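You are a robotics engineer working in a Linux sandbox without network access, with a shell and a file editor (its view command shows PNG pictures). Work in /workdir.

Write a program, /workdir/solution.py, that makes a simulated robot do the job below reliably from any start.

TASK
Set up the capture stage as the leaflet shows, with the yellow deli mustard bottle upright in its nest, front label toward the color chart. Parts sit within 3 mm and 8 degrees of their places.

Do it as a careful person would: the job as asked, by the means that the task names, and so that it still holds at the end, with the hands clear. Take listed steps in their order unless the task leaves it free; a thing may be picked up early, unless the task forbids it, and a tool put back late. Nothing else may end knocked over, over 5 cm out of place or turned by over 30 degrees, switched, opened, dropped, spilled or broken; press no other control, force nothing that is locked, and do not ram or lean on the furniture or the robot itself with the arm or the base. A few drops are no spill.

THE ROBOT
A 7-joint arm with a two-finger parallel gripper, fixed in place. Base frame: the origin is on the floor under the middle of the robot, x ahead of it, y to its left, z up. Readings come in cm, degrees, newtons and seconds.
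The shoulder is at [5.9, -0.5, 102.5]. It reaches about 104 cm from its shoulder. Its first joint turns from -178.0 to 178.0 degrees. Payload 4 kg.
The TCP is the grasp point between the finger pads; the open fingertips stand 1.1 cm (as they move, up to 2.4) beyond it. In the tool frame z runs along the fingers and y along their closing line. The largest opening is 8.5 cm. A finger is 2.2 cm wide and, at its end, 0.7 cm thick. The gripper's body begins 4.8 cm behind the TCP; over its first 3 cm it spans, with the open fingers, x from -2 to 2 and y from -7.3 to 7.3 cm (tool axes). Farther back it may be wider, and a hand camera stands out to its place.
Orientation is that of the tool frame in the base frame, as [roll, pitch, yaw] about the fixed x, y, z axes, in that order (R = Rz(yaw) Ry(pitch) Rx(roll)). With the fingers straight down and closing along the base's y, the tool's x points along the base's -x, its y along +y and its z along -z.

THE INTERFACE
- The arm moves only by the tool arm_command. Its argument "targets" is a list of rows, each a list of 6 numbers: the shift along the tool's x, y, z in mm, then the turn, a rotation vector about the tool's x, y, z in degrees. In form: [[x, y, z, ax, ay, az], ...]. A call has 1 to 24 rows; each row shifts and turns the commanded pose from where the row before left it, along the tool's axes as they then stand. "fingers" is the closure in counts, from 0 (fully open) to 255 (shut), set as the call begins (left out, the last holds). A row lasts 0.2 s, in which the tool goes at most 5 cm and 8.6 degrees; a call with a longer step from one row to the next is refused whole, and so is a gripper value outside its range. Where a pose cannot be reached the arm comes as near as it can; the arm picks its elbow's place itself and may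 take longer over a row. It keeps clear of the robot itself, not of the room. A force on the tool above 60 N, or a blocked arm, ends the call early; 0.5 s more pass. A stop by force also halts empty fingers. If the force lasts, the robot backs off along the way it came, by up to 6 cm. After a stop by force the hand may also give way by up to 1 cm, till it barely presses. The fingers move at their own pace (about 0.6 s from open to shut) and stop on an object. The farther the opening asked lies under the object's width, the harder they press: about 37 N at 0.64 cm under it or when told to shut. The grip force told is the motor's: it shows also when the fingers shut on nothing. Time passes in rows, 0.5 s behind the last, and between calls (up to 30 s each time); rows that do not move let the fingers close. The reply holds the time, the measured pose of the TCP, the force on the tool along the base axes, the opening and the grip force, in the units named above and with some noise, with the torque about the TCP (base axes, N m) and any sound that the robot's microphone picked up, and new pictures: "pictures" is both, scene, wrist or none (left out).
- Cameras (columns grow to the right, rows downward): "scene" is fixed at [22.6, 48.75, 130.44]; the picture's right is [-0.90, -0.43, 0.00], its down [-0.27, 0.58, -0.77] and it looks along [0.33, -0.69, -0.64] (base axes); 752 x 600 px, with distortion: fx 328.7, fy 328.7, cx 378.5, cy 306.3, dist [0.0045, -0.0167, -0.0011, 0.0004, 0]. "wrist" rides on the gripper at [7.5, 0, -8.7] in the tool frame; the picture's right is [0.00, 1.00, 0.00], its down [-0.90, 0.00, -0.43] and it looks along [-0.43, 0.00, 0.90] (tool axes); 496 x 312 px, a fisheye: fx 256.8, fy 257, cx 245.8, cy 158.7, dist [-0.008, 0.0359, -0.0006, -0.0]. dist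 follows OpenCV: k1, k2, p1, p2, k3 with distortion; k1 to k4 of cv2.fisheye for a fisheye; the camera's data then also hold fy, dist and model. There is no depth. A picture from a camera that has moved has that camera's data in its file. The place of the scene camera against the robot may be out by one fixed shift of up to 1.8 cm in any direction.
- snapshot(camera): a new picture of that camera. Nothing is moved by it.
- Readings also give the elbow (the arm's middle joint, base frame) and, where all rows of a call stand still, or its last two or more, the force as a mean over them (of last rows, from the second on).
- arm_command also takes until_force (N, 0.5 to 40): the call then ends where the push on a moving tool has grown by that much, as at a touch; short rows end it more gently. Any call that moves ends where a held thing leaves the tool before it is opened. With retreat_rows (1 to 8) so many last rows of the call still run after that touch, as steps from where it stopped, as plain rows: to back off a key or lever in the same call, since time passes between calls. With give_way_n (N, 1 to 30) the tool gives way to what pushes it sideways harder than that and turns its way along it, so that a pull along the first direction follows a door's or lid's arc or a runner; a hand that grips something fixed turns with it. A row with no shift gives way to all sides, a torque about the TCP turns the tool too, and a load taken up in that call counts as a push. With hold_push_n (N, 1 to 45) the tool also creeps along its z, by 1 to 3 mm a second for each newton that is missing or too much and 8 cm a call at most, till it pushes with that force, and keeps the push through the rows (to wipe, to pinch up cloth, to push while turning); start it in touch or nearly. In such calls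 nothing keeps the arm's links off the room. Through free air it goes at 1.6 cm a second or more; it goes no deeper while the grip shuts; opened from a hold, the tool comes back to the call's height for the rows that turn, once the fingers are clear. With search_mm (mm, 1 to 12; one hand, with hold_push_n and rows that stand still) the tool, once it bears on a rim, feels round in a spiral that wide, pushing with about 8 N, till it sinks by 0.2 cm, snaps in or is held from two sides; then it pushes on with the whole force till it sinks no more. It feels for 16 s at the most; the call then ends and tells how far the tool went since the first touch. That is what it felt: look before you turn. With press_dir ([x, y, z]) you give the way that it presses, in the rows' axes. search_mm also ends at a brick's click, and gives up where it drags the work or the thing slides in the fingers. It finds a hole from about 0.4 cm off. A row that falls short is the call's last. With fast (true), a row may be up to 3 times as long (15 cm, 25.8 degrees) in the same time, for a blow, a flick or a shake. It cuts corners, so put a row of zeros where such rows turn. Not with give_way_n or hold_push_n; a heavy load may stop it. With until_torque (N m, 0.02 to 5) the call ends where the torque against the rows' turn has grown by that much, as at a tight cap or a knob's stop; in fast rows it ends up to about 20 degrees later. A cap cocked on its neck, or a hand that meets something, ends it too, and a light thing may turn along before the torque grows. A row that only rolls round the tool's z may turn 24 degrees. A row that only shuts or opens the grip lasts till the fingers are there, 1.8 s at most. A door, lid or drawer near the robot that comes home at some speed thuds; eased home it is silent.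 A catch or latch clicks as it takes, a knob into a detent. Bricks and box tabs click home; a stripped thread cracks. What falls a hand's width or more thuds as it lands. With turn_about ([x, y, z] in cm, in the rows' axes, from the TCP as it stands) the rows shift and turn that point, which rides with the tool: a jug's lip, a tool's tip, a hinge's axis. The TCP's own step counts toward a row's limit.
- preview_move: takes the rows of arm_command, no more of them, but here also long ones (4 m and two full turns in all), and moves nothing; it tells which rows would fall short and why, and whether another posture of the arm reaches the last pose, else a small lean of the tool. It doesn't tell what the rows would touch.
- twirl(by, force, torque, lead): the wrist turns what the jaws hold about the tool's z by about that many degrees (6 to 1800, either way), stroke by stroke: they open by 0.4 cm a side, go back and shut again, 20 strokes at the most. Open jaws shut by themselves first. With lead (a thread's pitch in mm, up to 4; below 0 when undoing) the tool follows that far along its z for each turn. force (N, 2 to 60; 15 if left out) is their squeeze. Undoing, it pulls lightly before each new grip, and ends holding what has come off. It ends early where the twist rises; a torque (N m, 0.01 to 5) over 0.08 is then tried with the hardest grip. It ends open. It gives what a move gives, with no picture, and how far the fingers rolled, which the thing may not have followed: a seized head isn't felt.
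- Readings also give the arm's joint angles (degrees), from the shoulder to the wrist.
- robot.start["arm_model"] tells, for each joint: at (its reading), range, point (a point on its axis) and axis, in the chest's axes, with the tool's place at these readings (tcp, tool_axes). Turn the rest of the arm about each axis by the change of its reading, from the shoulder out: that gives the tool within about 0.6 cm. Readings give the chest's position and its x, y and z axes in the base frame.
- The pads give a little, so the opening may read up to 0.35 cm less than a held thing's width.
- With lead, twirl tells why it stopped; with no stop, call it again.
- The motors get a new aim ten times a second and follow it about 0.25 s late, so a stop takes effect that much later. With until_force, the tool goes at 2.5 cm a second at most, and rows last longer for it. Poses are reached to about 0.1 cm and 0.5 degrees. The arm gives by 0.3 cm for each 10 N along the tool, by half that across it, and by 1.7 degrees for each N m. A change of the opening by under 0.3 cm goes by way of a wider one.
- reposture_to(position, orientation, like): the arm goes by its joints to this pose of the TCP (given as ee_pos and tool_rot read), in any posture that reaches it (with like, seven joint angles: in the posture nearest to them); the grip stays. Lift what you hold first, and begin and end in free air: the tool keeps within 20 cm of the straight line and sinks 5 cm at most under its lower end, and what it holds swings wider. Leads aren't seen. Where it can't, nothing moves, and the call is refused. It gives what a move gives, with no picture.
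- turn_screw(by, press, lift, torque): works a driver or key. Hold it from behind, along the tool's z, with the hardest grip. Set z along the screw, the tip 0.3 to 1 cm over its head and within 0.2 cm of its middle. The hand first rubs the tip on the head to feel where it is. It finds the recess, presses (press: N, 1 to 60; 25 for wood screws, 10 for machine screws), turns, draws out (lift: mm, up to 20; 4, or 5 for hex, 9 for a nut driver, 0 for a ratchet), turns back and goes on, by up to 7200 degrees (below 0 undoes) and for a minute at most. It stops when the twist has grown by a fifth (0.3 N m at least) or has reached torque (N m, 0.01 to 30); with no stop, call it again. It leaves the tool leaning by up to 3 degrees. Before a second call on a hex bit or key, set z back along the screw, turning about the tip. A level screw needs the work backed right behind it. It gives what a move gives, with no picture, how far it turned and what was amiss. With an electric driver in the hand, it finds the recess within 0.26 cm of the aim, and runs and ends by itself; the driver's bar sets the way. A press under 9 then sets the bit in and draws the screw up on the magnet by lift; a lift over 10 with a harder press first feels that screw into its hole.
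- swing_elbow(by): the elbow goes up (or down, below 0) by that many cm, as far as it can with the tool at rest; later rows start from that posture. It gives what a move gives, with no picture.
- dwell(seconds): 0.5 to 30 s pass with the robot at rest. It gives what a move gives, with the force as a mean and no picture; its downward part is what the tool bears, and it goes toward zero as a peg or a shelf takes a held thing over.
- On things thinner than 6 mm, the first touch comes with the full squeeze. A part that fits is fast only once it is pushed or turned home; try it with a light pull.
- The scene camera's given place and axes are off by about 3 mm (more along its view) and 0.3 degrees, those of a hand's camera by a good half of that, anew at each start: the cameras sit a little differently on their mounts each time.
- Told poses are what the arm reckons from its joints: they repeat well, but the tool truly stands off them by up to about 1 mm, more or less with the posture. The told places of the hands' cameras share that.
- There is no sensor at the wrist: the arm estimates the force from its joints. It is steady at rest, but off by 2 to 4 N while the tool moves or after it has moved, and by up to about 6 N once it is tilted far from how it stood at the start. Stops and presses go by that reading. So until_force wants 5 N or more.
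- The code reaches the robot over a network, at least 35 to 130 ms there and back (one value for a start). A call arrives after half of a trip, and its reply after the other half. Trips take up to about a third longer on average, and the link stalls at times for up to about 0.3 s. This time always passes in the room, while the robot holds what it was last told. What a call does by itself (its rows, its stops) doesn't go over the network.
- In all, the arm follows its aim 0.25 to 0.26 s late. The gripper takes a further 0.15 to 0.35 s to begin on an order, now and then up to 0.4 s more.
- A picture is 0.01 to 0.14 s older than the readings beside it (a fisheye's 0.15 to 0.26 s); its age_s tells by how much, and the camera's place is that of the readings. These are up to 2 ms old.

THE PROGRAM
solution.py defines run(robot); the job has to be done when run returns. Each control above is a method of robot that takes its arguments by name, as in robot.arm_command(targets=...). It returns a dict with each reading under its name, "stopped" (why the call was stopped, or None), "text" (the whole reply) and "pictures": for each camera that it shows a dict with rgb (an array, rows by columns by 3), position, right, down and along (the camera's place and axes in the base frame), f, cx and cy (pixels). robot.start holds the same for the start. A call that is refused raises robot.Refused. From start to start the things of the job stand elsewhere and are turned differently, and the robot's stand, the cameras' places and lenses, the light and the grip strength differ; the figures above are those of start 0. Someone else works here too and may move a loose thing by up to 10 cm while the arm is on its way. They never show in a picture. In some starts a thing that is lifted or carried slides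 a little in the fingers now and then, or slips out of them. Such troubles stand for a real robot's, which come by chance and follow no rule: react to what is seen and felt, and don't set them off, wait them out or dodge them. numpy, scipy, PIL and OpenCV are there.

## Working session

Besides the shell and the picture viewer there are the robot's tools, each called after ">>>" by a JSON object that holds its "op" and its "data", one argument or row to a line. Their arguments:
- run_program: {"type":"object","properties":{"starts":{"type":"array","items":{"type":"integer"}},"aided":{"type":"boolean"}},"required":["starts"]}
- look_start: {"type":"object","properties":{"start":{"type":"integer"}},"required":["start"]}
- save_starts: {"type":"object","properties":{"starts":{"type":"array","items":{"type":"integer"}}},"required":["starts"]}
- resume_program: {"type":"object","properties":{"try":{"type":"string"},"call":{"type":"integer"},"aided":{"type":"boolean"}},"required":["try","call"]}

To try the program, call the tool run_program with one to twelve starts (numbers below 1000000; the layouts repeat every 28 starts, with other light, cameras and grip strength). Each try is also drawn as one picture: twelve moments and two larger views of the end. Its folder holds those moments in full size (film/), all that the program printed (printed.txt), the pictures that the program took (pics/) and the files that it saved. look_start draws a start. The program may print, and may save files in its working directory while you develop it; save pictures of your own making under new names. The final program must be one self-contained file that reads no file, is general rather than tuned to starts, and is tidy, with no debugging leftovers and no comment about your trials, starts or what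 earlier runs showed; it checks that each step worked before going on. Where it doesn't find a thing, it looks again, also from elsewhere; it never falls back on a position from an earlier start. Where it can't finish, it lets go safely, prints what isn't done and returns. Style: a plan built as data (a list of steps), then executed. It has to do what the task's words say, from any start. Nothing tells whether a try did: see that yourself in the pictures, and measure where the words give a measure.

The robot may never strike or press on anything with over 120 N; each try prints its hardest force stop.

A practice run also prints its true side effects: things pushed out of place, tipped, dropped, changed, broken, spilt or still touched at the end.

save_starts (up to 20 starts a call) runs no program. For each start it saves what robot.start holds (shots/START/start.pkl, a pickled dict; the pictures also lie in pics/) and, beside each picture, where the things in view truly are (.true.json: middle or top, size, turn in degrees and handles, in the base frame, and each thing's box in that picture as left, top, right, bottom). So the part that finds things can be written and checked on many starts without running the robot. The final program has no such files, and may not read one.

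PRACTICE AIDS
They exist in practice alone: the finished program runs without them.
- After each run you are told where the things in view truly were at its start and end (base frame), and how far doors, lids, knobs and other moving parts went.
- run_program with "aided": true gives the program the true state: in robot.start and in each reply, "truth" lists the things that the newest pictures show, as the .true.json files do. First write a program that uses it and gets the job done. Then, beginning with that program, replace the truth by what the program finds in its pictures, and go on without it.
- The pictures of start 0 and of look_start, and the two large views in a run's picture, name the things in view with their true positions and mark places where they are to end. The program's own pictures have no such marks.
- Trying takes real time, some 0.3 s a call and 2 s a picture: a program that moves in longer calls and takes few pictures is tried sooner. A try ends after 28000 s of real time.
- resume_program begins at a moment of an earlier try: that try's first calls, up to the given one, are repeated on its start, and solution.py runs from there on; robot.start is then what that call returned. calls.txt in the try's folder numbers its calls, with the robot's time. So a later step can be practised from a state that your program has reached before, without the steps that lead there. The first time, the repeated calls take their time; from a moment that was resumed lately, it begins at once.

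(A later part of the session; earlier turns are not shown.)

```bash
cd /workdir && cat src/b_things.py
```

```text
# ---------------------------------------------------------------- the things, each with its origin under its middle

TABLE = 74.0
PLATE = 1.4
CUBE_COLOURS = "red", "green", "blue", "orange"
QUARTERS = 0, 90, 180, 270
ANY_WAY = tuple(range(0, 360, 15))
OTHER_FACES = (90, 0, 0), (-90, 0, 0), (0, 90, 0), (0, -90, 0), (0, 180, 0)


@dataclass
class Hold:
    """A way to grip a part: the point of the pads that lies `bite` behind their tips meets its axis at `height`."""
    width: float
    height: float
    bite: float
    floor: float                                   # the pads stay above this height on the upright part
    headings: tuple                                # of the hand's x about the part's axis
    sides: tuple = (0,)                            # shifts of the pads along the part
    cost: float = 0.0
    lying: bool = False                            # it serves only to take a lying part out of a tight spot
    frame: np.ndarray = field(default_factory=shift)    # the axes, in the part's own, in which all this is meant


def lying_hold(width, height, bite, headings, **more):
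    return Hold(width, height, bite, -np.inf, headings, lying=True, **more)


@dataclass(eq=False)
class Thing:
    """A thing's shape and look, and its pose once it is found."""
    name: str
    solids: list
    symmetry: int = 1                              # equal turns about its axis; 0 when it is round
    prints: list = field(default_factory=list)     # (colour, points, normal): what tells its sides apart
    paints: list = field(default_factory=list)     # the same, for colours that are not those of a whole solid
    lines: np.ndarray = None                       # rows of point, direction, normal, kind (light 1, dark -1, border 0)
    holds: list = field(default_factory=list)
    flips: tuple = ()                              # turns about its middle that only its prints tell apart
    tips: tuple = ()                               # turns from upright to the other ways in which it can lie
    deck: float = 0.0                              # the height of its top, if other things may stand on it
    sway: float = 0.4                              # degrees by which it may rock sideways between the pads
    pose: np.ndarray = None
    lead: float = 0.0                              # how surely its prints have told which way it faces

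    def __post_init__(self):
        self.corners = np.vstack([solid.corners for solid in self.solids])
        self.middle = (self.corners.min(axis=0) + self.corners.max(axis=0)) / 2
        self.radius = np.linalg.norm(self.corners - self.middle, axis=1).max()
        self.probes = np.vstack([0.8 * solid.surface(self.radius / 2)[0] + 0.2 * solid.middle for solid in self.solids])
        centred = (turn(*tip) @ shift(*-self.middle) for tip in self.tips)
        self.lies = [shift(z=-place(pose, self.corners)[:, 2].min()) @ pose for pose in centred]

    def blocks(self, pose, eye, points, reach=1.0, grown=0.0):
        back = inverse(pose)
        eye, points = place(back, eye), place(back, points)
        hit = np.linalg.norm(np.cross(unit(points - eye), self.middle - eye), axis=1) < self.radius + 2 * grown
        if hit.any():
            hit[hit] = np.any([solid.blocks(eye, points[hit], reach, grown) for solid in self.solids], axis=0)
        return hit

    def distance(self, pose, points):
        points = place(inverse(pose), points)
        return np.min([solid.distance(points) for solid in self.solids], axis=0)


def twins(part, pose):
    """The poses in which the part looks the same."""
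    return [pose @ turn(z=angle) for angle in (range(0, 360, 360 // part.symmetry) if part.symmetry else ANY_WAY)]


def patch(xs, ys, zs, count=5):
    """A grid of points within a flat rectangle."""
    return np.array(list(itertools.product(*(np.unique(np.linspace(*span, count)) for span in (xs, ys, zs)))))


def strokes(points, direction, normal, kind):
    return np.hstack([points, np.tile([*direction, *normal, kind], (len(points), 1))])


def square(half, zs, at=(0, 0), **look):
    return box((at[0] - half, at[0] + half), (at[1] - half, at[1] + half), zs, **look)


def make_stage():
    solids = [square(10, (0, PLATE), colour="black"), square(0.9, (PLATE, PLATE + 1.2), (0, -0.5))]
    prints = [("light", patch((-0.3, 0.3), (-9.1, -8.7), (PLATE, PLATE), 2), UP),
              ("light", patch((-2.2, 2.2), (-8.25, -8.25), (PLATE + 1, PLATE + 1)), UP),
              ("light", patch((-2.2, 2.2), (-7.35, -7.35), (PLATE + 1, PLATE + 1)), UP)]
    for side in (-1, 1):
        solids += [square(0.5, (PLATE, PLATE + 1.1), (7.8 * side, y)) for y in (2.0, -7.8)]
        solids += [lathe([(0.4, PLATE), (0.4, PLATE + 1.7)], (7.8 * side, 8.0), smooth=True),
                   box((-2.6, 2.6), (-7.8 + 0.26 * side, -7.8 + 0.66 * side), (PLATE, PLATE + 1)),
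                   box((3.28 * side, 3.67 * side), (-8.45, -7.15), (PLATE, PLATE + 1))]
        prints.append(("light", patch((7.6 * side, 8 * side), (1.8, 2.2), (PLATE + 1.1, PLATE + 1.1), 2), UP))
    across, along = np.meshgrid(2.45 * np.arange(-3, 4), 2.45 * (np.arange(-3, 3)[:, None] + [0.25, 0.5, 0.75]))
    points = np.c_[across.ravel(), along.ravel(), np.full(across.size, PLATE)]
    lines = np.vstack([strokes(points, BACK, UP, 1), strokes(points[:, [1, 0, 2]], RIGHT, UP, 1)])
    return Thing("stage", solids, prints=prints, lines=lines, flips=((0, 0, 90), (0, 0, 180), (0, 0, -90)), deck=PLATE)


def make_riser():
    def block(*levels):
        return Solid(np.vstack([patch((-half, half), (-half, half), (z, z), 2) for half, z in levels]), colour="metal")
    solids = [block((2.28, 0.05), (2.28, 2.9), (2.18, 3)), block((0.9, 3), (0.9, 3.98), (0.73, 4.15))]
    return Thing("riser", solids, 4, holds=[Hold(4.6, 1.6, 1.0, 0.4, QUARTERS)], tips=OTHER_FACES)


def make_nest():
    solids = [box((-5.25, 5.25), (-2.58, 2.58), (0, 1.6), colour="white")]
    rim = np.array([(3.45, 2.79), (4.45, 2.08), (5.08, 0.9), (5.08, -0.9), (4.45, -2.08), (3.45, -2.79)])
    for end, k in itertools.product((-1, 1), range(len(rim) - 1)):
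        outer = rim[k:k + 2] * end
        levels = (outer, 1.6), (outer, 3.1), (outer * [0.924, 0.9], 1.6), (outer * [0.924, 0.9], 2.4)
        solids.append(Solid([(*point, z) for points, z in levels for point in points], colour="white", smooth=True))
    holds = [Hold(5.2, 0.9, 0.7, 0.2, (0, 180)), Hold(5.2, 0.9, 0.7, 0.2, (0, 180), (-1.8, 1.8), cost=4),
             lying_hold(1.6, 0.8, 1.0, (0, 180), cost=6, frame=about(0.8 * UP, turn(x=90)))]
    return Thing("nest", solids, 2, holds=holds, tips=OTHER_FACES)


def make_ball(name, colour):
    solids = [ball(1.9, 7.95, colour=colour), lathe([(0.97, 0), (0.97, 2.9)], colour="black", smooth=True),
              lathe([(0.37, 2.9), (0.37, 6.1)], smooth=True)]
    holds = [Hold(3.8, 7.95, 1.85, 0, ANY_WAY),
             *(lying_hold(3.8, 7.95, bite, (0, 180), cost=cost + abs(skew) / 15, frame=about(7.95 * UP, turn(x=skew)))
               for bite, cost in ((1.2, 5), (0.4, 9)) for skew in (0, -20, 20, -40, 40)),
             *(lying_hold(width, height, 0.7, (0, 180), cost=cost)
               for width, height, cost in ((1.94, 1.9, 7), (1.94, 0.8, 8), (0.74, 4.45, 9)))]
    return Thing(name, solids, 0, holds=holds, tips=((0, 83.3, 0),), sway=30)


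def make_cube(colour):
    holds = [Hold(3.0, 1.6, 1.0, 0.35, QUARTERS, (0, -0.6, 0.6, -1.2, 1.2)),
             Hold(3.0, 2.2, 0.6, 1.2, QUARTERS, (0, -0.6, 0.6, -1.2, 1.2), cost=1.5),
             Hold(4.2, 1.7, 1.0, 0.5, (45, 135, 225, 315), (0, -0.3, 0.3), cost=2)]
    for frame in about(1.5 * UP, turn(x=90)), about(1.5 * UP, turn(y=90)):
        holds += [lying_hold(3.0, 1.5, 0.6, QUARTERS, sides=(0, -0.8, 0.8), cost=4, frame=frame),
                  lying_hold(4.2, 1.5, 0.6, (45, 135, 225, 315), cost=6, frame=frame)]
    socket = ring(0.55, 0.55, 0, 8, 12)
    prints = [(f"smooth {colour}", socket + 3 * UP, UP), (f"patterned {colour}", socket, -UP)]
    for side in map(lambda angle: turn(z=angle), QUARTERS):
        prints.append((f"not {colour}", place(side, patch((1.5, 1.5), (-0.5, 0.5), (1.1, 2.1), 3)), side[:3, 0]))
    return Thing(f"{colour} cube", [square(1.475, (0.025, 2.975), colour=colour)], 4, prints, holds=holds,
                 flips=OTHER_FACES, tips=OTHER_FACES)


def make_bottle():
    def body(*levels):
        return Solid(np.vstack([ring(a, b, z, 2.6, 32) for a, b, z in levels]), colour="yellow", smooth=True)
    waist = 4.15, 2.52, 6.2
    solids = [body((4.04, 2.3, 0), (4.53, 2.75, 0.5), (4.61, 2.8, 1.8), (4.47, 2.72, 3.5), waist),
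              body(waist, (4.57, 2.75, 10.3), (4.41, 2.64, 12), (3.96, 2.4, 13.2), (2.95, 1.92, 14.3),
                   (1.9, 1.62, 14.9)),
              lathe([(1.85, 15.1), (1.9, 16.2)], colour="yellow", smooth=True),
              lathe([(1.22, 16.2), (1.24, 16.7), (0.45, 18.6)], colour="yellow", smooth=True)]
    prints = [("not yellow", patch((-1.6, 1.6), (-2.6, -2.6), (6.4, 9.8)), -BACK),
              ("yellow", patch((-1.6, 1.6), (2.6, 2.6), (6.4, 9.8)), BACK)]
    return Thing("bottle", solids, prints=prints, holds=[Hold(3.66, 15.65, 0.7, 14.85, ANY_WAY)],
                 flips=((0, 0, 180),), tips=OTHER_FACES[:2], sway=3)


def make_chart():
    def face(xs, zs):
        return np.array(list(itertools.product(xs, [-0.2], zs)))
    columns, rows = 1.45 * np.arange(-1.5, 2), 3.0 + 1.2 * np.arange(-1, 2)
    xs, zs = np.add.outer(columns, [-0.45, -0.15, 0.15, 0.45]).ravel(), np.add.outer(rows, [-0.3, 0, 0.3]).ravel()
    lines = np.vstack([strokes(face((-1.45, 0, 1.45), zs), UP, -BACK, -1),
                       strokes(face(xs, (2.4, 3.6)), RIGHT, -BACK, -1),
                       strokes(face((-2.82, 2.82), zs[3:]), UP, -BACK, 0),
                       strokes(face(xs[:12], [1.26]), RIGHT, -BACK, 0)])
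    paints = [("colourful", np.vstack([face(xs[1::2], zs[3:6]), face(xs[[5, 6, 13, 14]], zs[6:])]), -BACK),
              ("grey", face(xs[:12:2], zs[:3]), -BACK),
              ("blank", patch((-2.6, 2.6), (0.2, 0.2), (0.9, 4.1), 6), BACK)]
    holds = [Hold(6.4, 3.4, 1.3, 1.6, (90, 270), (0, -0.5, 0.5)),
             *(Hold(6.4, height, 1.0, 0.3, (90, 270), cost=2) for height in (1.3, 2.2)),
             *(Hold(5.0, height, 1.0, -np.inf, (90, 270), cost=3, frame=about(2.5 * UP, turn(y=90)))
               for height in (1, 2.5, 4)),
             Hold(0.4, 3.0, 0.8, 0.3, (0, 180), (0, -1.5, 1.5), cost=9)]
    card = box((-3.16, 3.16), (-0.2, 0.2), (0.03, 4.97), colour="ink")
    return Thing("chart", [card], prints=paints, paints=paints, lines=lines, holds=holds,
                 flips=((0, 0, 180), (0, 180, 0), (180, 0, 0)), tips=OTHER_FACES)


def make_rest():
    """The wooden strip in whose slots the chart, and at times a ball, is kept."""
    return Thing("parts rest", [box((-11, 11), (-3.5, 3.5), (0, 0.9), colour="wood")], 2, deck=0.9)


def make_board():
    markers = np.array([(x, y, 0.4) for x in (-9, -3, 3, 9) for y in (-5.95, 0, 5.95) if y or abs(x) > 3])
    sides = [turn(z=angle) for angle in QUARTERS]
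    lines = [strokes(marker + place(side, patch((-0.9, 0.9), (1.55, 1.55), (0, 0), 3)), side[:3, 0], UP, 0)
             for marker in markers for side in sides]
    paints = [("busy", np.vstack([marker + patch((-0.9, 0.9), (-0.9, 0.9), (0, 0), 2) for marker in markers]), UP)]
    board = box((-11, 11), (-8, 8), (0, 0.4), colour="plain")
    return Thing("marker board", [board], 2, paints=paints, lines=np.vstack(lines), deck=0.4)


def make_leaflet():
    """The leaflet on its stand."""
    def prism(outline, **look):
        return Solid([(x, y, z) for x in (-21, 21) for y, z in outline], smooth=True, **look)
    return Thing("leaflet", [prism([(0, 0), (3.06, 6), (18, 6), (19.3, 0)], colour="plain"),
                             prism([(3.06, 6), (13.5, 26.5), (18, 6)])])


@functools.lru_cache
def make_hand(opening, with_camera=True):
    """The gripper and the wrist behind it, in the tool frame."""
    inward, drop = (8.5 - opening) / 2, finger_drop(opening)
    solids = [box((-3, 3), (-3.75, 3.75), (-10, -7.5)), box((-1.5, 1.5), (-2, 2), (-7.5, -4.9)),
              lathe([(3.8, -9.9), (4.6, -17), (4.6, -26)]), lathe([(4.6, -26), (7, -29), (7, -36)]),
              box((-5.4, -3.2), (-1.7, 1.7), (-12, -8.3)),
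              box((3.5, 7.3), (-4.5, 4.5), (-16.5, -13.5))]
    if with_camera:
        solids.append(Solid([*place(LENS, patch((-1.4, 1.4), (-1.4, 1.4), (-2.6, 0.1), 2)), (3.7, 0, -12.5)]))
    for side in (-1, 1):
        def link(half, outline):
            return Solid([(x, side * y, z) for x in (-half, half) for y, z in outline])
        pad, joint = opening / 2, (6.82 - inward, drop - 4.0)
        solids += [link(1.1, [(pad, drop + 1.1), (pad + 0.75, drop + 1.1), (pad + 1.3, drop + 0.45),
                              (pad + 1.3, drop - 2.64), (pad, drop - 2.64)]),
                   link(1.95, [(0.8, -7.4), (1.8, -8.2), (pad + 1.35, drop - 3.6), (pad + 1.2, drop - 2.8),
                               (pad + 0.3, drop - 2.8)]),
                   link(1.4, [(pad + 1.3, drop - 1.8), (joint[0] + 0.45, joint[1] + 0.5),
                              (joint[0] + 0.65, joint[1] - 0.2), (6.85 - 0.2 * inward, 0.5 * inward - 9), (3, -9),
                              (pad + 0.8, drop - 3.3)])]
    return Thing("hand", solids)


def finger_drop(opening):
    """How far the fingers advance as they close."""
    return np.sqrt(5.75 ** 2 - (opening / 2 - 0.55) ** 2) - 4.4


DOWN = turn(x=180)
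LENS = shift(7.53, 0, -8.65) @ turn(y=-25.5) @ turn(z=90)
```

```bash
cd /workdir && cat src/f_job.py
```

```text
# ---------------------------------------------------------------- the job

@dataclass
class Step:
    """A part, the place of its origin on the stage, and how far it slides down into that place."""
    part: str
    place: tuple
    depth: float


# The stage's x runs to the right and its y to the back, as seen from the arrow at its front.
PLAN = [Step("riser", (0, -0.5, PLATE), 1.2),
        Step("nest", (0, -0.5, PLATE + 3), 1.15),
        Step("matt ball", (-7.8, 8, PLATE), 1.7),
        Step("mirror ball", (7.8, 8, PLATE), 1.7),
        Step("orange cube", (-7.8, 2, PLATE), 1.1),
        Step("blue cube", (7.8, 2, PLATE), 1.1),
        Step("green cube", (7.8, -7.8, PLATE), 1.1),
        Step("red cube", (-7.8, -7.8, PLATE), 1.1),
        Step("bottle", (0, -0.5, PLATE + 4.6), 1.5),
        Step("chart", (0, -7.8, PLATE), 1.0)]

UNCALIBRATED = np.eye(4)
HIGH = 107.0
HOME = hand_pose((46, 14, HIGH), 10, (0, 28))
# (ahead, left, lean) of the hand, from the stage's middle, for a first and for a second look over the table
ROUNDS = [[(-16, 32, 25), (-6, 20, 42), (-6, -20, 42), (-16, -32, 25), (-16, 0, 25)],
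          [(-14, -18, 15), (-2, -34, 35), (-2, 0, 35), (-2, 36, 35), (-14, 46, 20), (-14, 18, 15)]]
FOUND, STILL_THERE = 0.5, 0.4                      # the likeness at which a thing is seen: anywhere, or where expected
FAINT = 0.35                                       # a likeness worth a closer look, and enough for a wide thing
SURE = 0.3                                         # the lead at which its prints count as read
TALLEST = 11                                       # a part is carried over this height while a thing's place is unknown
DETOUR = 10                                        # the cost of one more move
TRIES = 12                                         # moves that one step may take
SEARCHES = 4                                       # searches in a row that may come to nothing
# how a part may have gone between the pads: swung, slid or twisted; a ball may also roll sideways
SLIDES = [*(shift(z=0.3) @ turn(y=swing) for swing in (0, -8, 8, -16, 16, -26, 26, -40, 40)),
          *(shift(across, 0, down) for across in (-2, -1, 0, 1, 2) for down in (0.7, 1.5)),
          *(shift(side * across, 0, 1) @ turn(y=side * swing)
            for side in (-1, 1) for across in (1, 2) for swing in (-40, -20, 20, 40)),
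          *(shift(z=down) @ turn(z=twist) for down in (0, 0.5) for twist in (-16, -8, 8, 16))]
ROLLS = [shift(z=down) @ turn(sway, swing)
         for down in (0.3, 1.2) for sway in (-24, -16, -8, 8, 16, 24) for swing in range(-24, 25, 12)]
# level shifts with which a part is offered to its place, one after the other, till it goes in
NUDGES = [(0, 0), (0, 0),
          *((radius * np.cos(angle), radius * np.sin(angle))
            for radius, first in ((0.18, 0), (0.33, 0.5)) for angle in first + np.arange(6) * np.pi / 3)]


def nearest_twin(thing, pose, other):
    return min(twins(thing, pose), key=lambda twin: np.linalg.norm(turn_of(inverse(other) @ twin)))


def gap(thing, a, b):
    """How far apart two poses of the thing are, in cm and in degrees."""
    apart = np.linalg.norm(place(a, thing.middle) - place(b, thing.middle))
    if not thing.symmetry:
        return apart, angle_between(a[:3, 2], b[:3, 2])
    return apart, np.linalg.norm(turn_of(inverse(a) @ nearest_twin(thing, b, a)))


def is_read(prints, lead):
    return not prints or lead > SURE - 0.05


def poses_at(spot, lies=(np.eye(4),)):
    return [shift(*spot) @ turn(z=angle) @ lie for lie in lies for angle in range(0, 360, 30)]


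class Job:
    """What is known of the things, and the ways to look at them and to move them."""

    def __init__(self, robot):
        self.arm = Arm(robot)
        things = [make_stage(), make_leaflet(), make_board(), make_rest(), make_bottle(), make_chart(),
                  *map(make_cube, CUBE_COLOURS), make_nest(), make_riser(),
                  make_ball("matt ball", "matt"), make_ball("mirror ball", "busy")]
        self.things = {thing.name: thing for thing in things}
        self.stage = self.things["stage"]
        self.mount, self.table_colour, self.table = UNCALIBRATED, None, None
        self.held = None                           # the part in the hand
        self.grip = self.first_grip = None         # the hand's pose in that part's frame: now, and as it was taken
        self.seated, self.checked = set(), False
        self.lookouts = {}                         # for each part, the hand's pose from which it was seen to sit
        self.dim = set()                           # parts whose edges did not show from above, though they were there
        self.vain_searches = 0
        self.rounds = itertools.cycle(ROUNDS)
        # a picture that makes no sense can also make the reckoning fail; that too calls for another look
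        self.troubles = Trouble, robot.Refused, ValueError, IndexError, cv2.error

    def others(self, *but):
        return [thing for thing in self.things.values() if thing.pose is not None and thing not in (*but, self.held)]

    def loose_parts(self, *but):
        return [thing for thing in self.others(*but, *self.seated) if thing.holds]

    # -------- getting about

    def way_to(self, pose, roll, level):
        """A part is carried low, slowly and round things; the empty hand goes straight and higher."""
        room, start = Room(self.others()), self.arm.pose
        points, swing = hand_points(round(self.arm.opening, 1), 1.0), self.arm.swing(pose, roll)
        if not self.held:
            track = np.array([start[:2, 3], pose[:2, 3]])
            lowest = max(min(start[2, 3], pose[2, 3]), TABLE + 14 * (np.linalg.norm(track[1] - track[0]) > 12))
            return room.flight(start, pose, swing, points, track, np.zeros(3), 2.5, lowest, 3.3, level)
        load = place(inverse(self.grip), spread_points(self.held.solids, 0.8))
        centre = place(inverse(self.grip), self.held.middle)
        hanging = (load - centre) @ start[:3, :3].T
        headroom = 2 - hanging[:, 2].min() - centre @ start[2, :3]
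        risks = room.risks(np.linalg.norm(hanging[:, :2], axis=1).max(), headroom, self.table.table_top)
        track = safest_track(place(start, centre)[:2], place(pose, centre)[:2], risks)
        lowest = TABLE + (TALLEST + headroom) * any(thing.pose is None for thing in self.things.values())
        return room.flight(start, pose, swing, np.vstack([points, load]), track, centre, 1.5, lowest, 2.0, level)

    def travel(self, pose, roll=None):
        """Goes up, across and down to the pose, clear of everything."""
        roll = min(rolls(pose, self.arm.roll))[1] if roll is None else roll
        for tries_left in (2, 1, 0):
            try:
                first, *across = self.way_to(pose, roll, tries_left < 2)
                if first[2, 3] > self.arm.pose[2, 3] + 0.7:
                    self.arm.go(first, 2.0)
                self.arm.sweep(across)
                return self.arm.go(pose, 2.0) if across[-1][2, 3] > pose[2, 3] + 0.1 else None
            except FellShort:
                if not tries_left:
                    raise

    def rise(self):
        """Lifts the empty hand high above everything and brings the arm into an easy posture."""
        x, y, z = self.arm.pose[:3, 3]
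        self.travel(within_reach(hand_pose((x, y, max(z, HIGH)), spin_and_lean(self.arm.pose)[0])), self.arm.roll)
        if self.arm.is_awkward() or abs(self.arm.roll) > 175:
            self.arm.straighten(HOME)

    # -------- looking

    def look(self):
        picture = self.arm.picture()
        covers = [(make_hand(round(self.arm.opening, 1), False), self.arm.pose)]
        if self.held:
            covers.append((self.held, self.arm.pose @ inverse(self.grip)))
        return View(picture, self.mount, covers, self.table_colour)

    def look_from(self, pose):
        """A look with the empty hand open, from a pose where it has room for that."""
        self.travel(pose)
        if self.arm.opening < 8:
            self.arm.open(8.5)
        return self.look()

    def look_at(self, points, screens, directions, unlike, distance):
        """A look at the points past what may screen them: along one of the directions, and unlike earlier views."""
        room, centre, options = Room(self.others()), points.mean(axis=0), []
        ways = itertools.product(range(0, 360, 20), (-25, -15, 0, 12, 25, 40), (0, -25, 25), (1, 1.35))
        for spin, lean, aside, farther in ways:
            hand = hand_pose((0, 0, 0), spin, (0, lean))
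            ray = (hand @ LENS @ turn(x=8) @ turn(y=aside))[:3, 2]
            wanted = shift(*centre - farther * distance * ray - (hand @ LENS)[:3, 3]) @ hand
            pose = within_reach(wanted)
            cost = strain(pose) + np.linalg.norm(pose - wanted) + abs(lean) / 60 + abs(aside) / 12 + 6 * (farther - 1)
            if cost < np.inf:
                in_line = max((ray @ direction for direction in directions), default=0)
                cost += min(rolls(pose, self.arm.roll))[0] / 2 - 6 * in_line
                cost += sum(5 * ramp(angle_between(ray, centre - view.eye), 55, 0) for view in unlike)
                options.append((cost, pose))
        least, best = np.inf, None
        for cost, pose in sorted(options, key=lambda option: option[0]):
            if cost < least:
                eye = (pose @ LENS)[:3, 3]
                cost += 16 * np.any([thing.blocks(thing.pose, eye, points) for thing in screens], axis=0).mean()
                if cost < least and room.clearance(place(pose, hand_points(8.5))) > 2.5:
                    least, best = cost, pose
        if best is None:
            raise Trouble("there is no free place to look from")
        return self.look_from(best)

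    def look_at_part(self, part, pose, unlike):
        """A look at the part, if it is at this pose, and at its prints."""
        directions = [-pose[:3, :3] @ normal for _, _, normal in part.prints]
        return self.look_at(place(pose, part.probes), self.others(part), directions, unlike, 27)

    def look_round(self):
        """Pictures of the whole table from high up; each round is taken from other places than the last."""
        self.rise()
        x, y, _ = HOME[:3, 3] + [14, 0, 0] if self.stage.pose is None else self.stage.pose[:3, 3]
        places = [((x + ahead, y + left, HIGH), lean) for ahead, left, lean in next(self.rounds)]
        return [self.look_from(within_reach(hand_pose(at, heading(at) / 2, (0, lean)))) for at, lean in places]

    def note(self, thing, pose, views):
        """Notes where the thing is and, by its prints, which way it faces."""
        if thing.prints:
            pose, thing.lead = facing(thing, pose, views, self.others(thing), min(thing.lead, SURE))
        thing.pose = pose

    def search(self, thing, survey, enough=FOUND):
        """Seeks the thing all over the survey and notes where it is, if it is there."""
        others, rest, finds = self.others(thing), self.things["parts rest"].pose, [(0.0, None)]
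        if thing.name == "chart" and rest is not None:     # in a slot of the rest it shows little more than its edge
            for slot in (rest @ shift(end, 0, 0.9) @ turn(z=angle) for end in (-6, 6) for angle in (0, 180)):
                if survey.in_reach[cell_of(slot[None, :3, 3])]:
                    pose = settle(thing, slot, survey.views, others)
                    finds.append((likeness(thing, pose, survey.views, others) + 0.3, pose))
        if self.mount is not UNCALIBRATED or all(like < FOUND for like, _ in finds):
            finds.append(survey.best(thing, others, np.arange(-130, -49, 4) if thing.name == "leaflet" else None))
        like, pose = max(finds, key=lambda find: find[0])
        if like > (FAINT if thing.deck else enough):
            thing.lead = 0.0
            self.note(thing, pose, survey.views)

    def take_stock(self):
        """Finds all the things, and calibrates the camera on the stage's grid."""
        self.rise()
        self.arm.straighten(HOME)
        views = [self.look()]
        self.search(self.stage, Survey(views))
        for _ in ROUNDS:
            views += self.look_round()
            self.table = Survey(views)
            for thing in self.things.values():
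                if thing.pose is None or thing is self.stage:
                    self.search(thing, self.table)
            if all(thing.pose is not None for thing in self.things.values()):
                break
        if self.stage.pose is None:
            raise Trouble("the stage is not to be seen")
        self.table_colour = np.median([view.table_colour for view in views], axis=0)
        middle = self.stage.pose[:2, 3]
        above = *(middle - 4 * unit(middle)), TABLE + 23
        views += [self.look_from(hand_pose(above, heading(middle) + spin, (0, 5))) for spin in (95, -95)]
        self.mount = calibrate(self.stage, views, self.others(self.stage))
        self.note(self.stage, self.stage.pose, views)
        for thing in self.others(self.stage):
            thing.pose = settle(thing, thing.pose, views, self.others(thing))

    def look_again(self):
        """Surveys the table anew. What is not seen is taken to be where it was."""
        survey, stage = Survey(self.look_round(), self.table), self.stage
        like, pose = survey.best(stage, self.others(stage, *self.seated))
        if like > FAINT:
            quarters = (pose @ turn(z=angle) for angle in QUARTERS)
            self.move_stage(max(quarters, key=lambda pose: pose[:3, 0] @ stage.pose[:3, 0]))
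        for thing in self.things.values():
            if thing is not stage and thing not in self.seated:
                if thing.pose is None or likeness(thing, thing.pose, survey.views, self.others(thing)) < FOUND:
                    self.search(thing, survey)

    def confirm(self, part, views):
        """Measures the part anew, where it was or nearby. False if the views do not show it."""
        others = self.others(part)
        pose = settle(part, part.pose, views, others)
        like = likeness(part, pose, views, others)
        found = like > (STILL_THERE if len(views) > 2 or gap(part, pose, part.pose)[0] < 0.3 else FOUND)
        if like < FOUND + 0.15:
            x, y, _ = place(part.pose, part.middle)
            other_like, other_pose = Survey(views, self.table, ((x - 16, x + 16), (y - 16, y + 16))).best(part, others)
            if other_like > max(like + 0.1, FOUND):
                found, pose, part.lead = True, other_pose, 0.0
        if found:
            self.note(part, pose, views)
        return found

    def inspect(self, part):
        """Looks from three sides at where the part is thought to be, and at its neighbours. True if it is there."""
        views = []
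        for _ in range(3):
            views.append(self.look_at_part(part, part.pose, views))
        if not self.confirm(part, views):
            return False
        for other in self.loose_parts(part):
            if sum(view.sees(place(other.pose, other.corners), self.others(other)).all() for view in views) > 1:
< truncated lines 275-349 >
...lf.goal(step)
        others, play = self.others(part), np.array([0.5, 0.5, 0.01, 0, 0, 5 if part.symmetry else 0])
        pose = fit(part, goal, views, others, play, reaches=(5, 3, 2, 1.5))
        faced, lead = facing(part, pose, views, others, min(part.lead, SURE)) if part.prints else (pose, 0)
        apart, turned = gap(part, faced, goal)
        return (apart < 0.3 and turned < 7 and is_read(part.prints, lead)
                and likeness(part, pose, views, others) > STILL_THERE)

    def more_looks(self, step):
        """Sets of views of the step's place: from more and more sides, then from where its part was seen to sit."""
        part, views = self.things[step.part], []
        for _ in range(3):
            views.append(self.look_at_part(part, self.goal(step), views))
            self.measure_stage(views)
            yield views
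        lookout = self.lookouts.pop(part, None)
        if lookout is not None and Room(self.others()).clearance(place(lookout, hand_points(8.5))) > 0.5:
            views = [self.look_from(lookout)]
            self.measure_stage(views)
            yield views

    def check(self, step, views):
        """Makes sure, with more looks if need be, that the step's part sits in its place; if not, finds it."""
        part = self.things[step.part]
        if any(self.sits(step, looks) for looks in itertools.chain([views], self.more_looks(step))):
            part.pose, part.lead = self.goal(step), SURE
            self.seated.add(part)
            self.lookouts.setdefault(part, self.arm.pose)
        else:
            self.seated.discard(part)
            self.find(part)

    def check_all(self, plan):
        """A last look at the stage from three sides. What lies under a part that sits right sits right too."""
        views, points = [], place(self.stage.pose, patch((-8, 8), (-8, 8), (6, 6), 3))
        for along in self.stage.pose[:3, 1], self.stage.pose[:3, 0], -self.stage.pose[:3, 0]:
            views.append(self.look_at(points, self.others(self.stage, *self.seated), [along], views, 36))
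        self.measure_stage(views)
        for step in {step.place[:2]: step for step in plan}.values():
            self.check(step, views)
        self.checked = True

    # -------- handling

    def goal(self, step):
        return self.stage.pose @ shift(*step.place)

    def pick(self, part, move):
        """Takes the part. False if it turned out to be elsewhere, so that the move must be planned anew."""
        planned = part.pose
        self.arm.open(min(self.arm.opening, move.width + PICK_GAP))
        self.travel(shift(z=APPROACH) @ planned @ move.grip, move.roll)
        if abs(self.arm.opening - move.width - PICK_GAP) > 0.3:
            self.arm.open(move.width + PICK_GAP)
        views = [self.look()]
        if not (self.confirm(part, views)
                or part in self.dim and colour_vote(part, planned, views, self.others(part)) > FOUND):
            self.find(part)
            if gap(part, part.pose, planned)[0] < 0.5:
                self.dim.add(part)
            return False
        apart, turned = gap(part, part.pose, planned)
        if apart > 0.6 or turned > 10:
            return False
        grasp = nearest_twin(part, part.pose, planned) @ move.grip
        self.arm.go(shift(z=APPROACH - 0.8) @ grasp)
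        if not (self.arm.feel(shift(z=0.8) @ grasp, 0.5) and self.arm.feel(grasp, 0.3)):
            self.arm.go(shift(z=APPROACH) @ self.arm.pose)
            self.find(part)
            raise Trouble("the fingers met something on their way down")
        self.arm.close()
        if not -0.55 < self.arm.opening - move.width < 0.4:
            self.let_go(max(move.width, self.arm.opening) + RELEASE_GAP)
            self.find(part)
            raise Trouble("the fingers did not close on it as they should")
        self.held, self.arm.width = part, self.arm.opening
        self.grip = self.first_grip = move.grip @ inverse(grasp) @ self.arm.pose
        self.arm.go(shift(z=2.2) @ self.arm.pose, 0.7)
        self.measure_grip(self.look())
        return True

    def let_go(self, opening):
        if self.held:
            self.held.pose = self.arm.pose @ inverse(self.grip)
        self.held = None
        self.arm.open(opening)
        self.arm.go(shift(z=2) @ self.arm.pose, 0.7)
        self.arm.go(shift(z=APPROACH - 2) @ self.arm.pose)

    def grasp_at(self, goal):
        """The hand's pose that brings the held part to the goal, if the hand has room there."""
        pose, points = goal @ self.grip, hand_points(round(self.arm.opening + RELEASE_GAP, 1))
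        if strain(pose) == np.inf or Room(self.others()).clearance(place(shift(z=0.15) @ pose, points)) < 0.05:
            raise Trouble("it sits in the fingers so that it cannot be put there")
        return pose

    def insert(self, step, goal):
        """Lines the held part up over its place by sight and slides it home, feeling for the way if it is blocked."""
        on_stage, hover = inverse(self.stage.pose) @ goal, step.depth + 1.0
        self.travel(shift(z=hover + 1.5) @ self.grasp_at(goal))
        for nudge in NUDGES:
            for _ in range(3):
                view = self.look()
                self.measure_grip(view)
                self.measure_stage([view])
                home = shift(*nudge) @ self.grasp_at(self.stage.pose @ on_stage)
                left = inverse(self.arm.pose) @ shift(z=hover) @ home
                if np.linalg.norm(left[:3, 3]) < 0.4 and np.linalg.norm(turn_of(left)) < 3:
                    break
                self.arm.go(shift(z=hover) @ home, 1.0)
            self.arm.go(shift(z=step.depth + 0.6) @ home, 0.3)
            for height in (step.depth + 0.25, -0.15):
                if not self.arm.feel(shift(z=height) @ home, 0.2):
                    break
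            if self.arm.pose[2, 3] - home[2, 3] < 0.5:
                return
            self.arm.go(shift(z=hover) @ home, 0.7)
        raise Trouble("it does not go into its place")

    def set_down(self, goal):
        """Puts the held part on the table and lets go of it."""
        part = self.held
        self.travel(shift(z=2) @ self.grasp_at(goal))
        for _ in range(3):
            self.measure_grip(self.look())
            if gap(part, self.arm.pose @ inverse(self.grip), goal)[1] < 1.5:
                break
            self.arm.go(shift(z=2) @ self.grasp_at(goal), 0.7)
        self.arm.go(shift(z=0.8) @ goal @ self.grip, 0.7)
        self.arm.feel(shift(z=-0.2) @ goal @ self.grip, 0.15, 7)
        self.let_go(self.arm.width + PICK_GAP)
        part.pose = goal
        if not self.confirm(part, [self.look()]):
            self.find(part)

    def free_spots(self, part, avoid):
        """Bare places within easy reach to stand the part on, the best first; `avoid` is a point to keep away from."""
        cells = CELLS[::4, ::4].reshape(-1, 3) + TABLE * UP
        bare = ndimage.distance_transform_edt(np.pad(self.table.bare, 1))[1:-1:4, 1:-1:4].ravel() * CELL
        edge = ndimage.distance_transform_edt(self.table.table_top)[::4, ::4].ravel() * CELL
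        room = np.min([thing.distance(thing.pose, cells + UP) for thing in self.others(part)], axis=0)
        size = np.linalg.norm(part.corners[:, :2], axis=1).max()
        cost = (8 * ramp(room - size, 12, 2) + 8 * ramp(np.linalg.norm(cells - avoid, axis=1), 32, 15)
                + 6 * ramp(edge, 14, 4) + ((np.linalg.norm((cells - SHOULDER)[:, :2], axis=1) - 53) / 8) ** 2
                + np.linalg.norm(cells - part.pose[:3, 3], axis=1) / (3 if is_tipped(part.pose) else 8))
        spots = []
        for k in np.argsort(cost):
            if min(bare[k], room[k]) > size + 2 and all(np.linalg.norm(cells[k] - spot) > 8 for spot in spots):
                spots.append(cells[k])
        return spots[:8]

    def detour(self, part, room, avoid, goals=None):
        """A move that stands the part on a free spot, from where it is easily brought to the goals.

        A tipped part that cannot be stood up at once is laid down so that the next move can, or can at least tip it."""
        best, spots, upright = None, self.free_spots(part, avoid), [np.eye(4)]
        choices = [(upright, upright), (part.lies, upright), (part.lies, part.lies)]
        for (lies, next_lies), spot in itertools.product(choices if is_tipped(part.pose) else choices[:1], spots):
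            for pose, lie in itertools.product(poses_at(spot, lies), next_lies):
                if lies is upright or abs(lie[2, :3] @ pose[2, :3]) < 0.5:
                    limit, ends = cost_of(best), goals or poses_at(spot, [lie])
                    move = best_move(part, part.pose, [pose], room, APPROACH, limit)
                    onward = move and best_move(part, pose, ends, room, APPROACH, limit - move.cost)
                    if onward:
                        best = replace(move, cost=move.cost + onward.cost)
            if best:
                break
        return best

    def way_home(self, step, *without):
        """The part's first move toward its place, were some things not there, and whether that is also its last."""
        part, centre = self.things[step.part], self.stage.pose[:3, 3]
        room, goals = Room(self.others(part, *without)), twins(part, self.goal(step))
        if is_tipped(part.pose):
            return self.detour(part, room, centre), False
        move = best_move(part, part.pose, goals, room, step.depth + 1.5)
        detour = cost_of(move) > DETOUR and self.detour(part, room, centre, goals)
        if cost_of(detour) + DETOUR < cost_of(move):
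            return replace(detour, cost=detour.cost + DETOUR), False
        return move, True

    def next_move(self, step):
        """What to move next for this step, how, and whether that brings the step's part home."""
        part = self.things[step.part]
        move, final = self.way_home(step)
        if cost_of(move) > DETOUR:
            ends = np.array([part.pose[:3, 3], self.goal(step)[:3, 3]])
            apart = {thing: np.linalg.norm(ends - thing.pose[:3, 3], axis=1) for thing in self.loose_parts(part)}
            near = sorted((thing for thing in apart if apart[thing].min() < 25), key=lambda thing: apart[thing].min())
            for thing, alone in [*((thing, True) for thing in near), *((thing, False) for thing in near if not move)]:
                if thing.name == "chart" and move:
                    continue
                if cost_of(self.way_home(step, *[thing] if alone else near)[0]) + DETOUR < cost_of(move):
                    aside = self.detour(thing, Room(self.others(thing)), ends[apart[thing].argmin()])
                    if aside:
                        return thing, aside, False
        if not move:
            self.find(part)
            raise Trouble("there is no way to grip it and bring it to its place")
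        return part, move, final

    def attempt(self, step):
        """One move toward the step."""
        part = self.things[step.part]
        if part.pose is None:
            self.find(part)
        self.read_prints(part)
        moved, move, final = self.next_move(step)
        if not self.pick(moved, move):
            return
        if not final:
            return self.set_down(move.goal)
        self.insert(step, move.goal)
        self.let_go(move.width + RELEASE_GAP)
        self.check(step, [self.look()])

    def put_away(self):
        """Puts the held part on a free spot, upright if that can be."""
        part, room = self.held, Room(self.others())
        part.pose = self.arm.pose @ inverse(self.grip)
        options = [(rank + 20 * is_tipped(pose) + room.cost(pose @ self.grip, self.arm.opening + PICK_GAP, APPROACH)
                    + min(rolls(pose @ self.grip, self.arm.roll))[0], pose)
                   for rank, spot in enumerate(self.free_spots(part, self.stage.pose[:3, 3]))
                   for pose in poses_at(spot, [np.eye(4), *part.lies])]
        cost, pose = min(options, key=lambda option: option[0], default=(np.inf, None))
        if cost == np.inf:
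            raise Trouble("there is no place to put it")
        self.set_down(pose)

    def lower_and_release(self):
        """Lowers whatever is still between the fingers till it bears on something, and lets go."""
        self.arm.width = None
        self.arm.close()
        if self.arm.opening > 0.3:
            self.arm.feel(shift(z=min(TABLE + 3 - self.arm.pose[2, 3], 0)) @ self.arm.pose, 0.4, 7)
        self.let_go(self.arm.opening + RELEASE_GAP)

    def empty_hand(self):
        """After trouble, frees the hand. Gives the part that it held if that must now be sought."""
        part = self.held
        if part and self.arm.width:
            try:
                self.put_away()
            except self.troubles as trouble:
                print(f"{part.name}: {trouble}")
        if not self.held:
            return None
        self.lower_and_release()
        x, y, _ = place(part.pose, part.middle)
        part.pose, part.lead = shift(x, y, TABLE) @ turn(z=heading(part.pose[:3, 0])), 0.0
        return part

    def persist(self, name, action, is_done):
        """Repeats the action till it is done. After trouble it frees the hand, finds what fell and looks about."""
        troubles = 0
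        for _ in range(TRIES):
            if is_done() or self.vain_searches >= SEARCHES:
                break
            try:
                lost = self.empty_hand()
                if self.arm.is_awkward():
                    self.rise()
                if lost:
                    self.find(lost)
                if troubles > 1 and self.mount is not UNCALIBRATED:
                    troubles = 0
                    self.look_again()
                action()
            except self.troubles as trouble:
                print(f"{name}: {trouble}")
                troubles += 1
        if not is_done():
            raise Trouble(f"{name}: giving up")

    def carry_out(self, plan):
        """Takes the steps in their order, each till its part is seen to sit, and checks the whole at the end."""
        self.persist("first look", self.take_stock, lambda: self.mount is not UNCALIBRATED)
        for _ in range(3):
            for step in plan:
                self.persist(step.part, lambda: self.attempt(step), lambda: self.things[step.part] in self.seated)
            self.checked = False
            self.persist("last look", lambda: self.check_all(plan), lambda: self.checked)
            if len(self.seated) == len(plan):
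                return


def run(robot):
    job = Job(robot)
    for action in functools.partial(job.carry_out, PLAN), job.empty_hand, job.rise:
        try:
            action()
        except job.troubles as trouble:
            print(trouble)
    left = [step.part for step in PLAN if job.things[step.part] not in job.seated]
    print(f"Not done: {', '.join(left)}." if left else "The stage is set up.")
```

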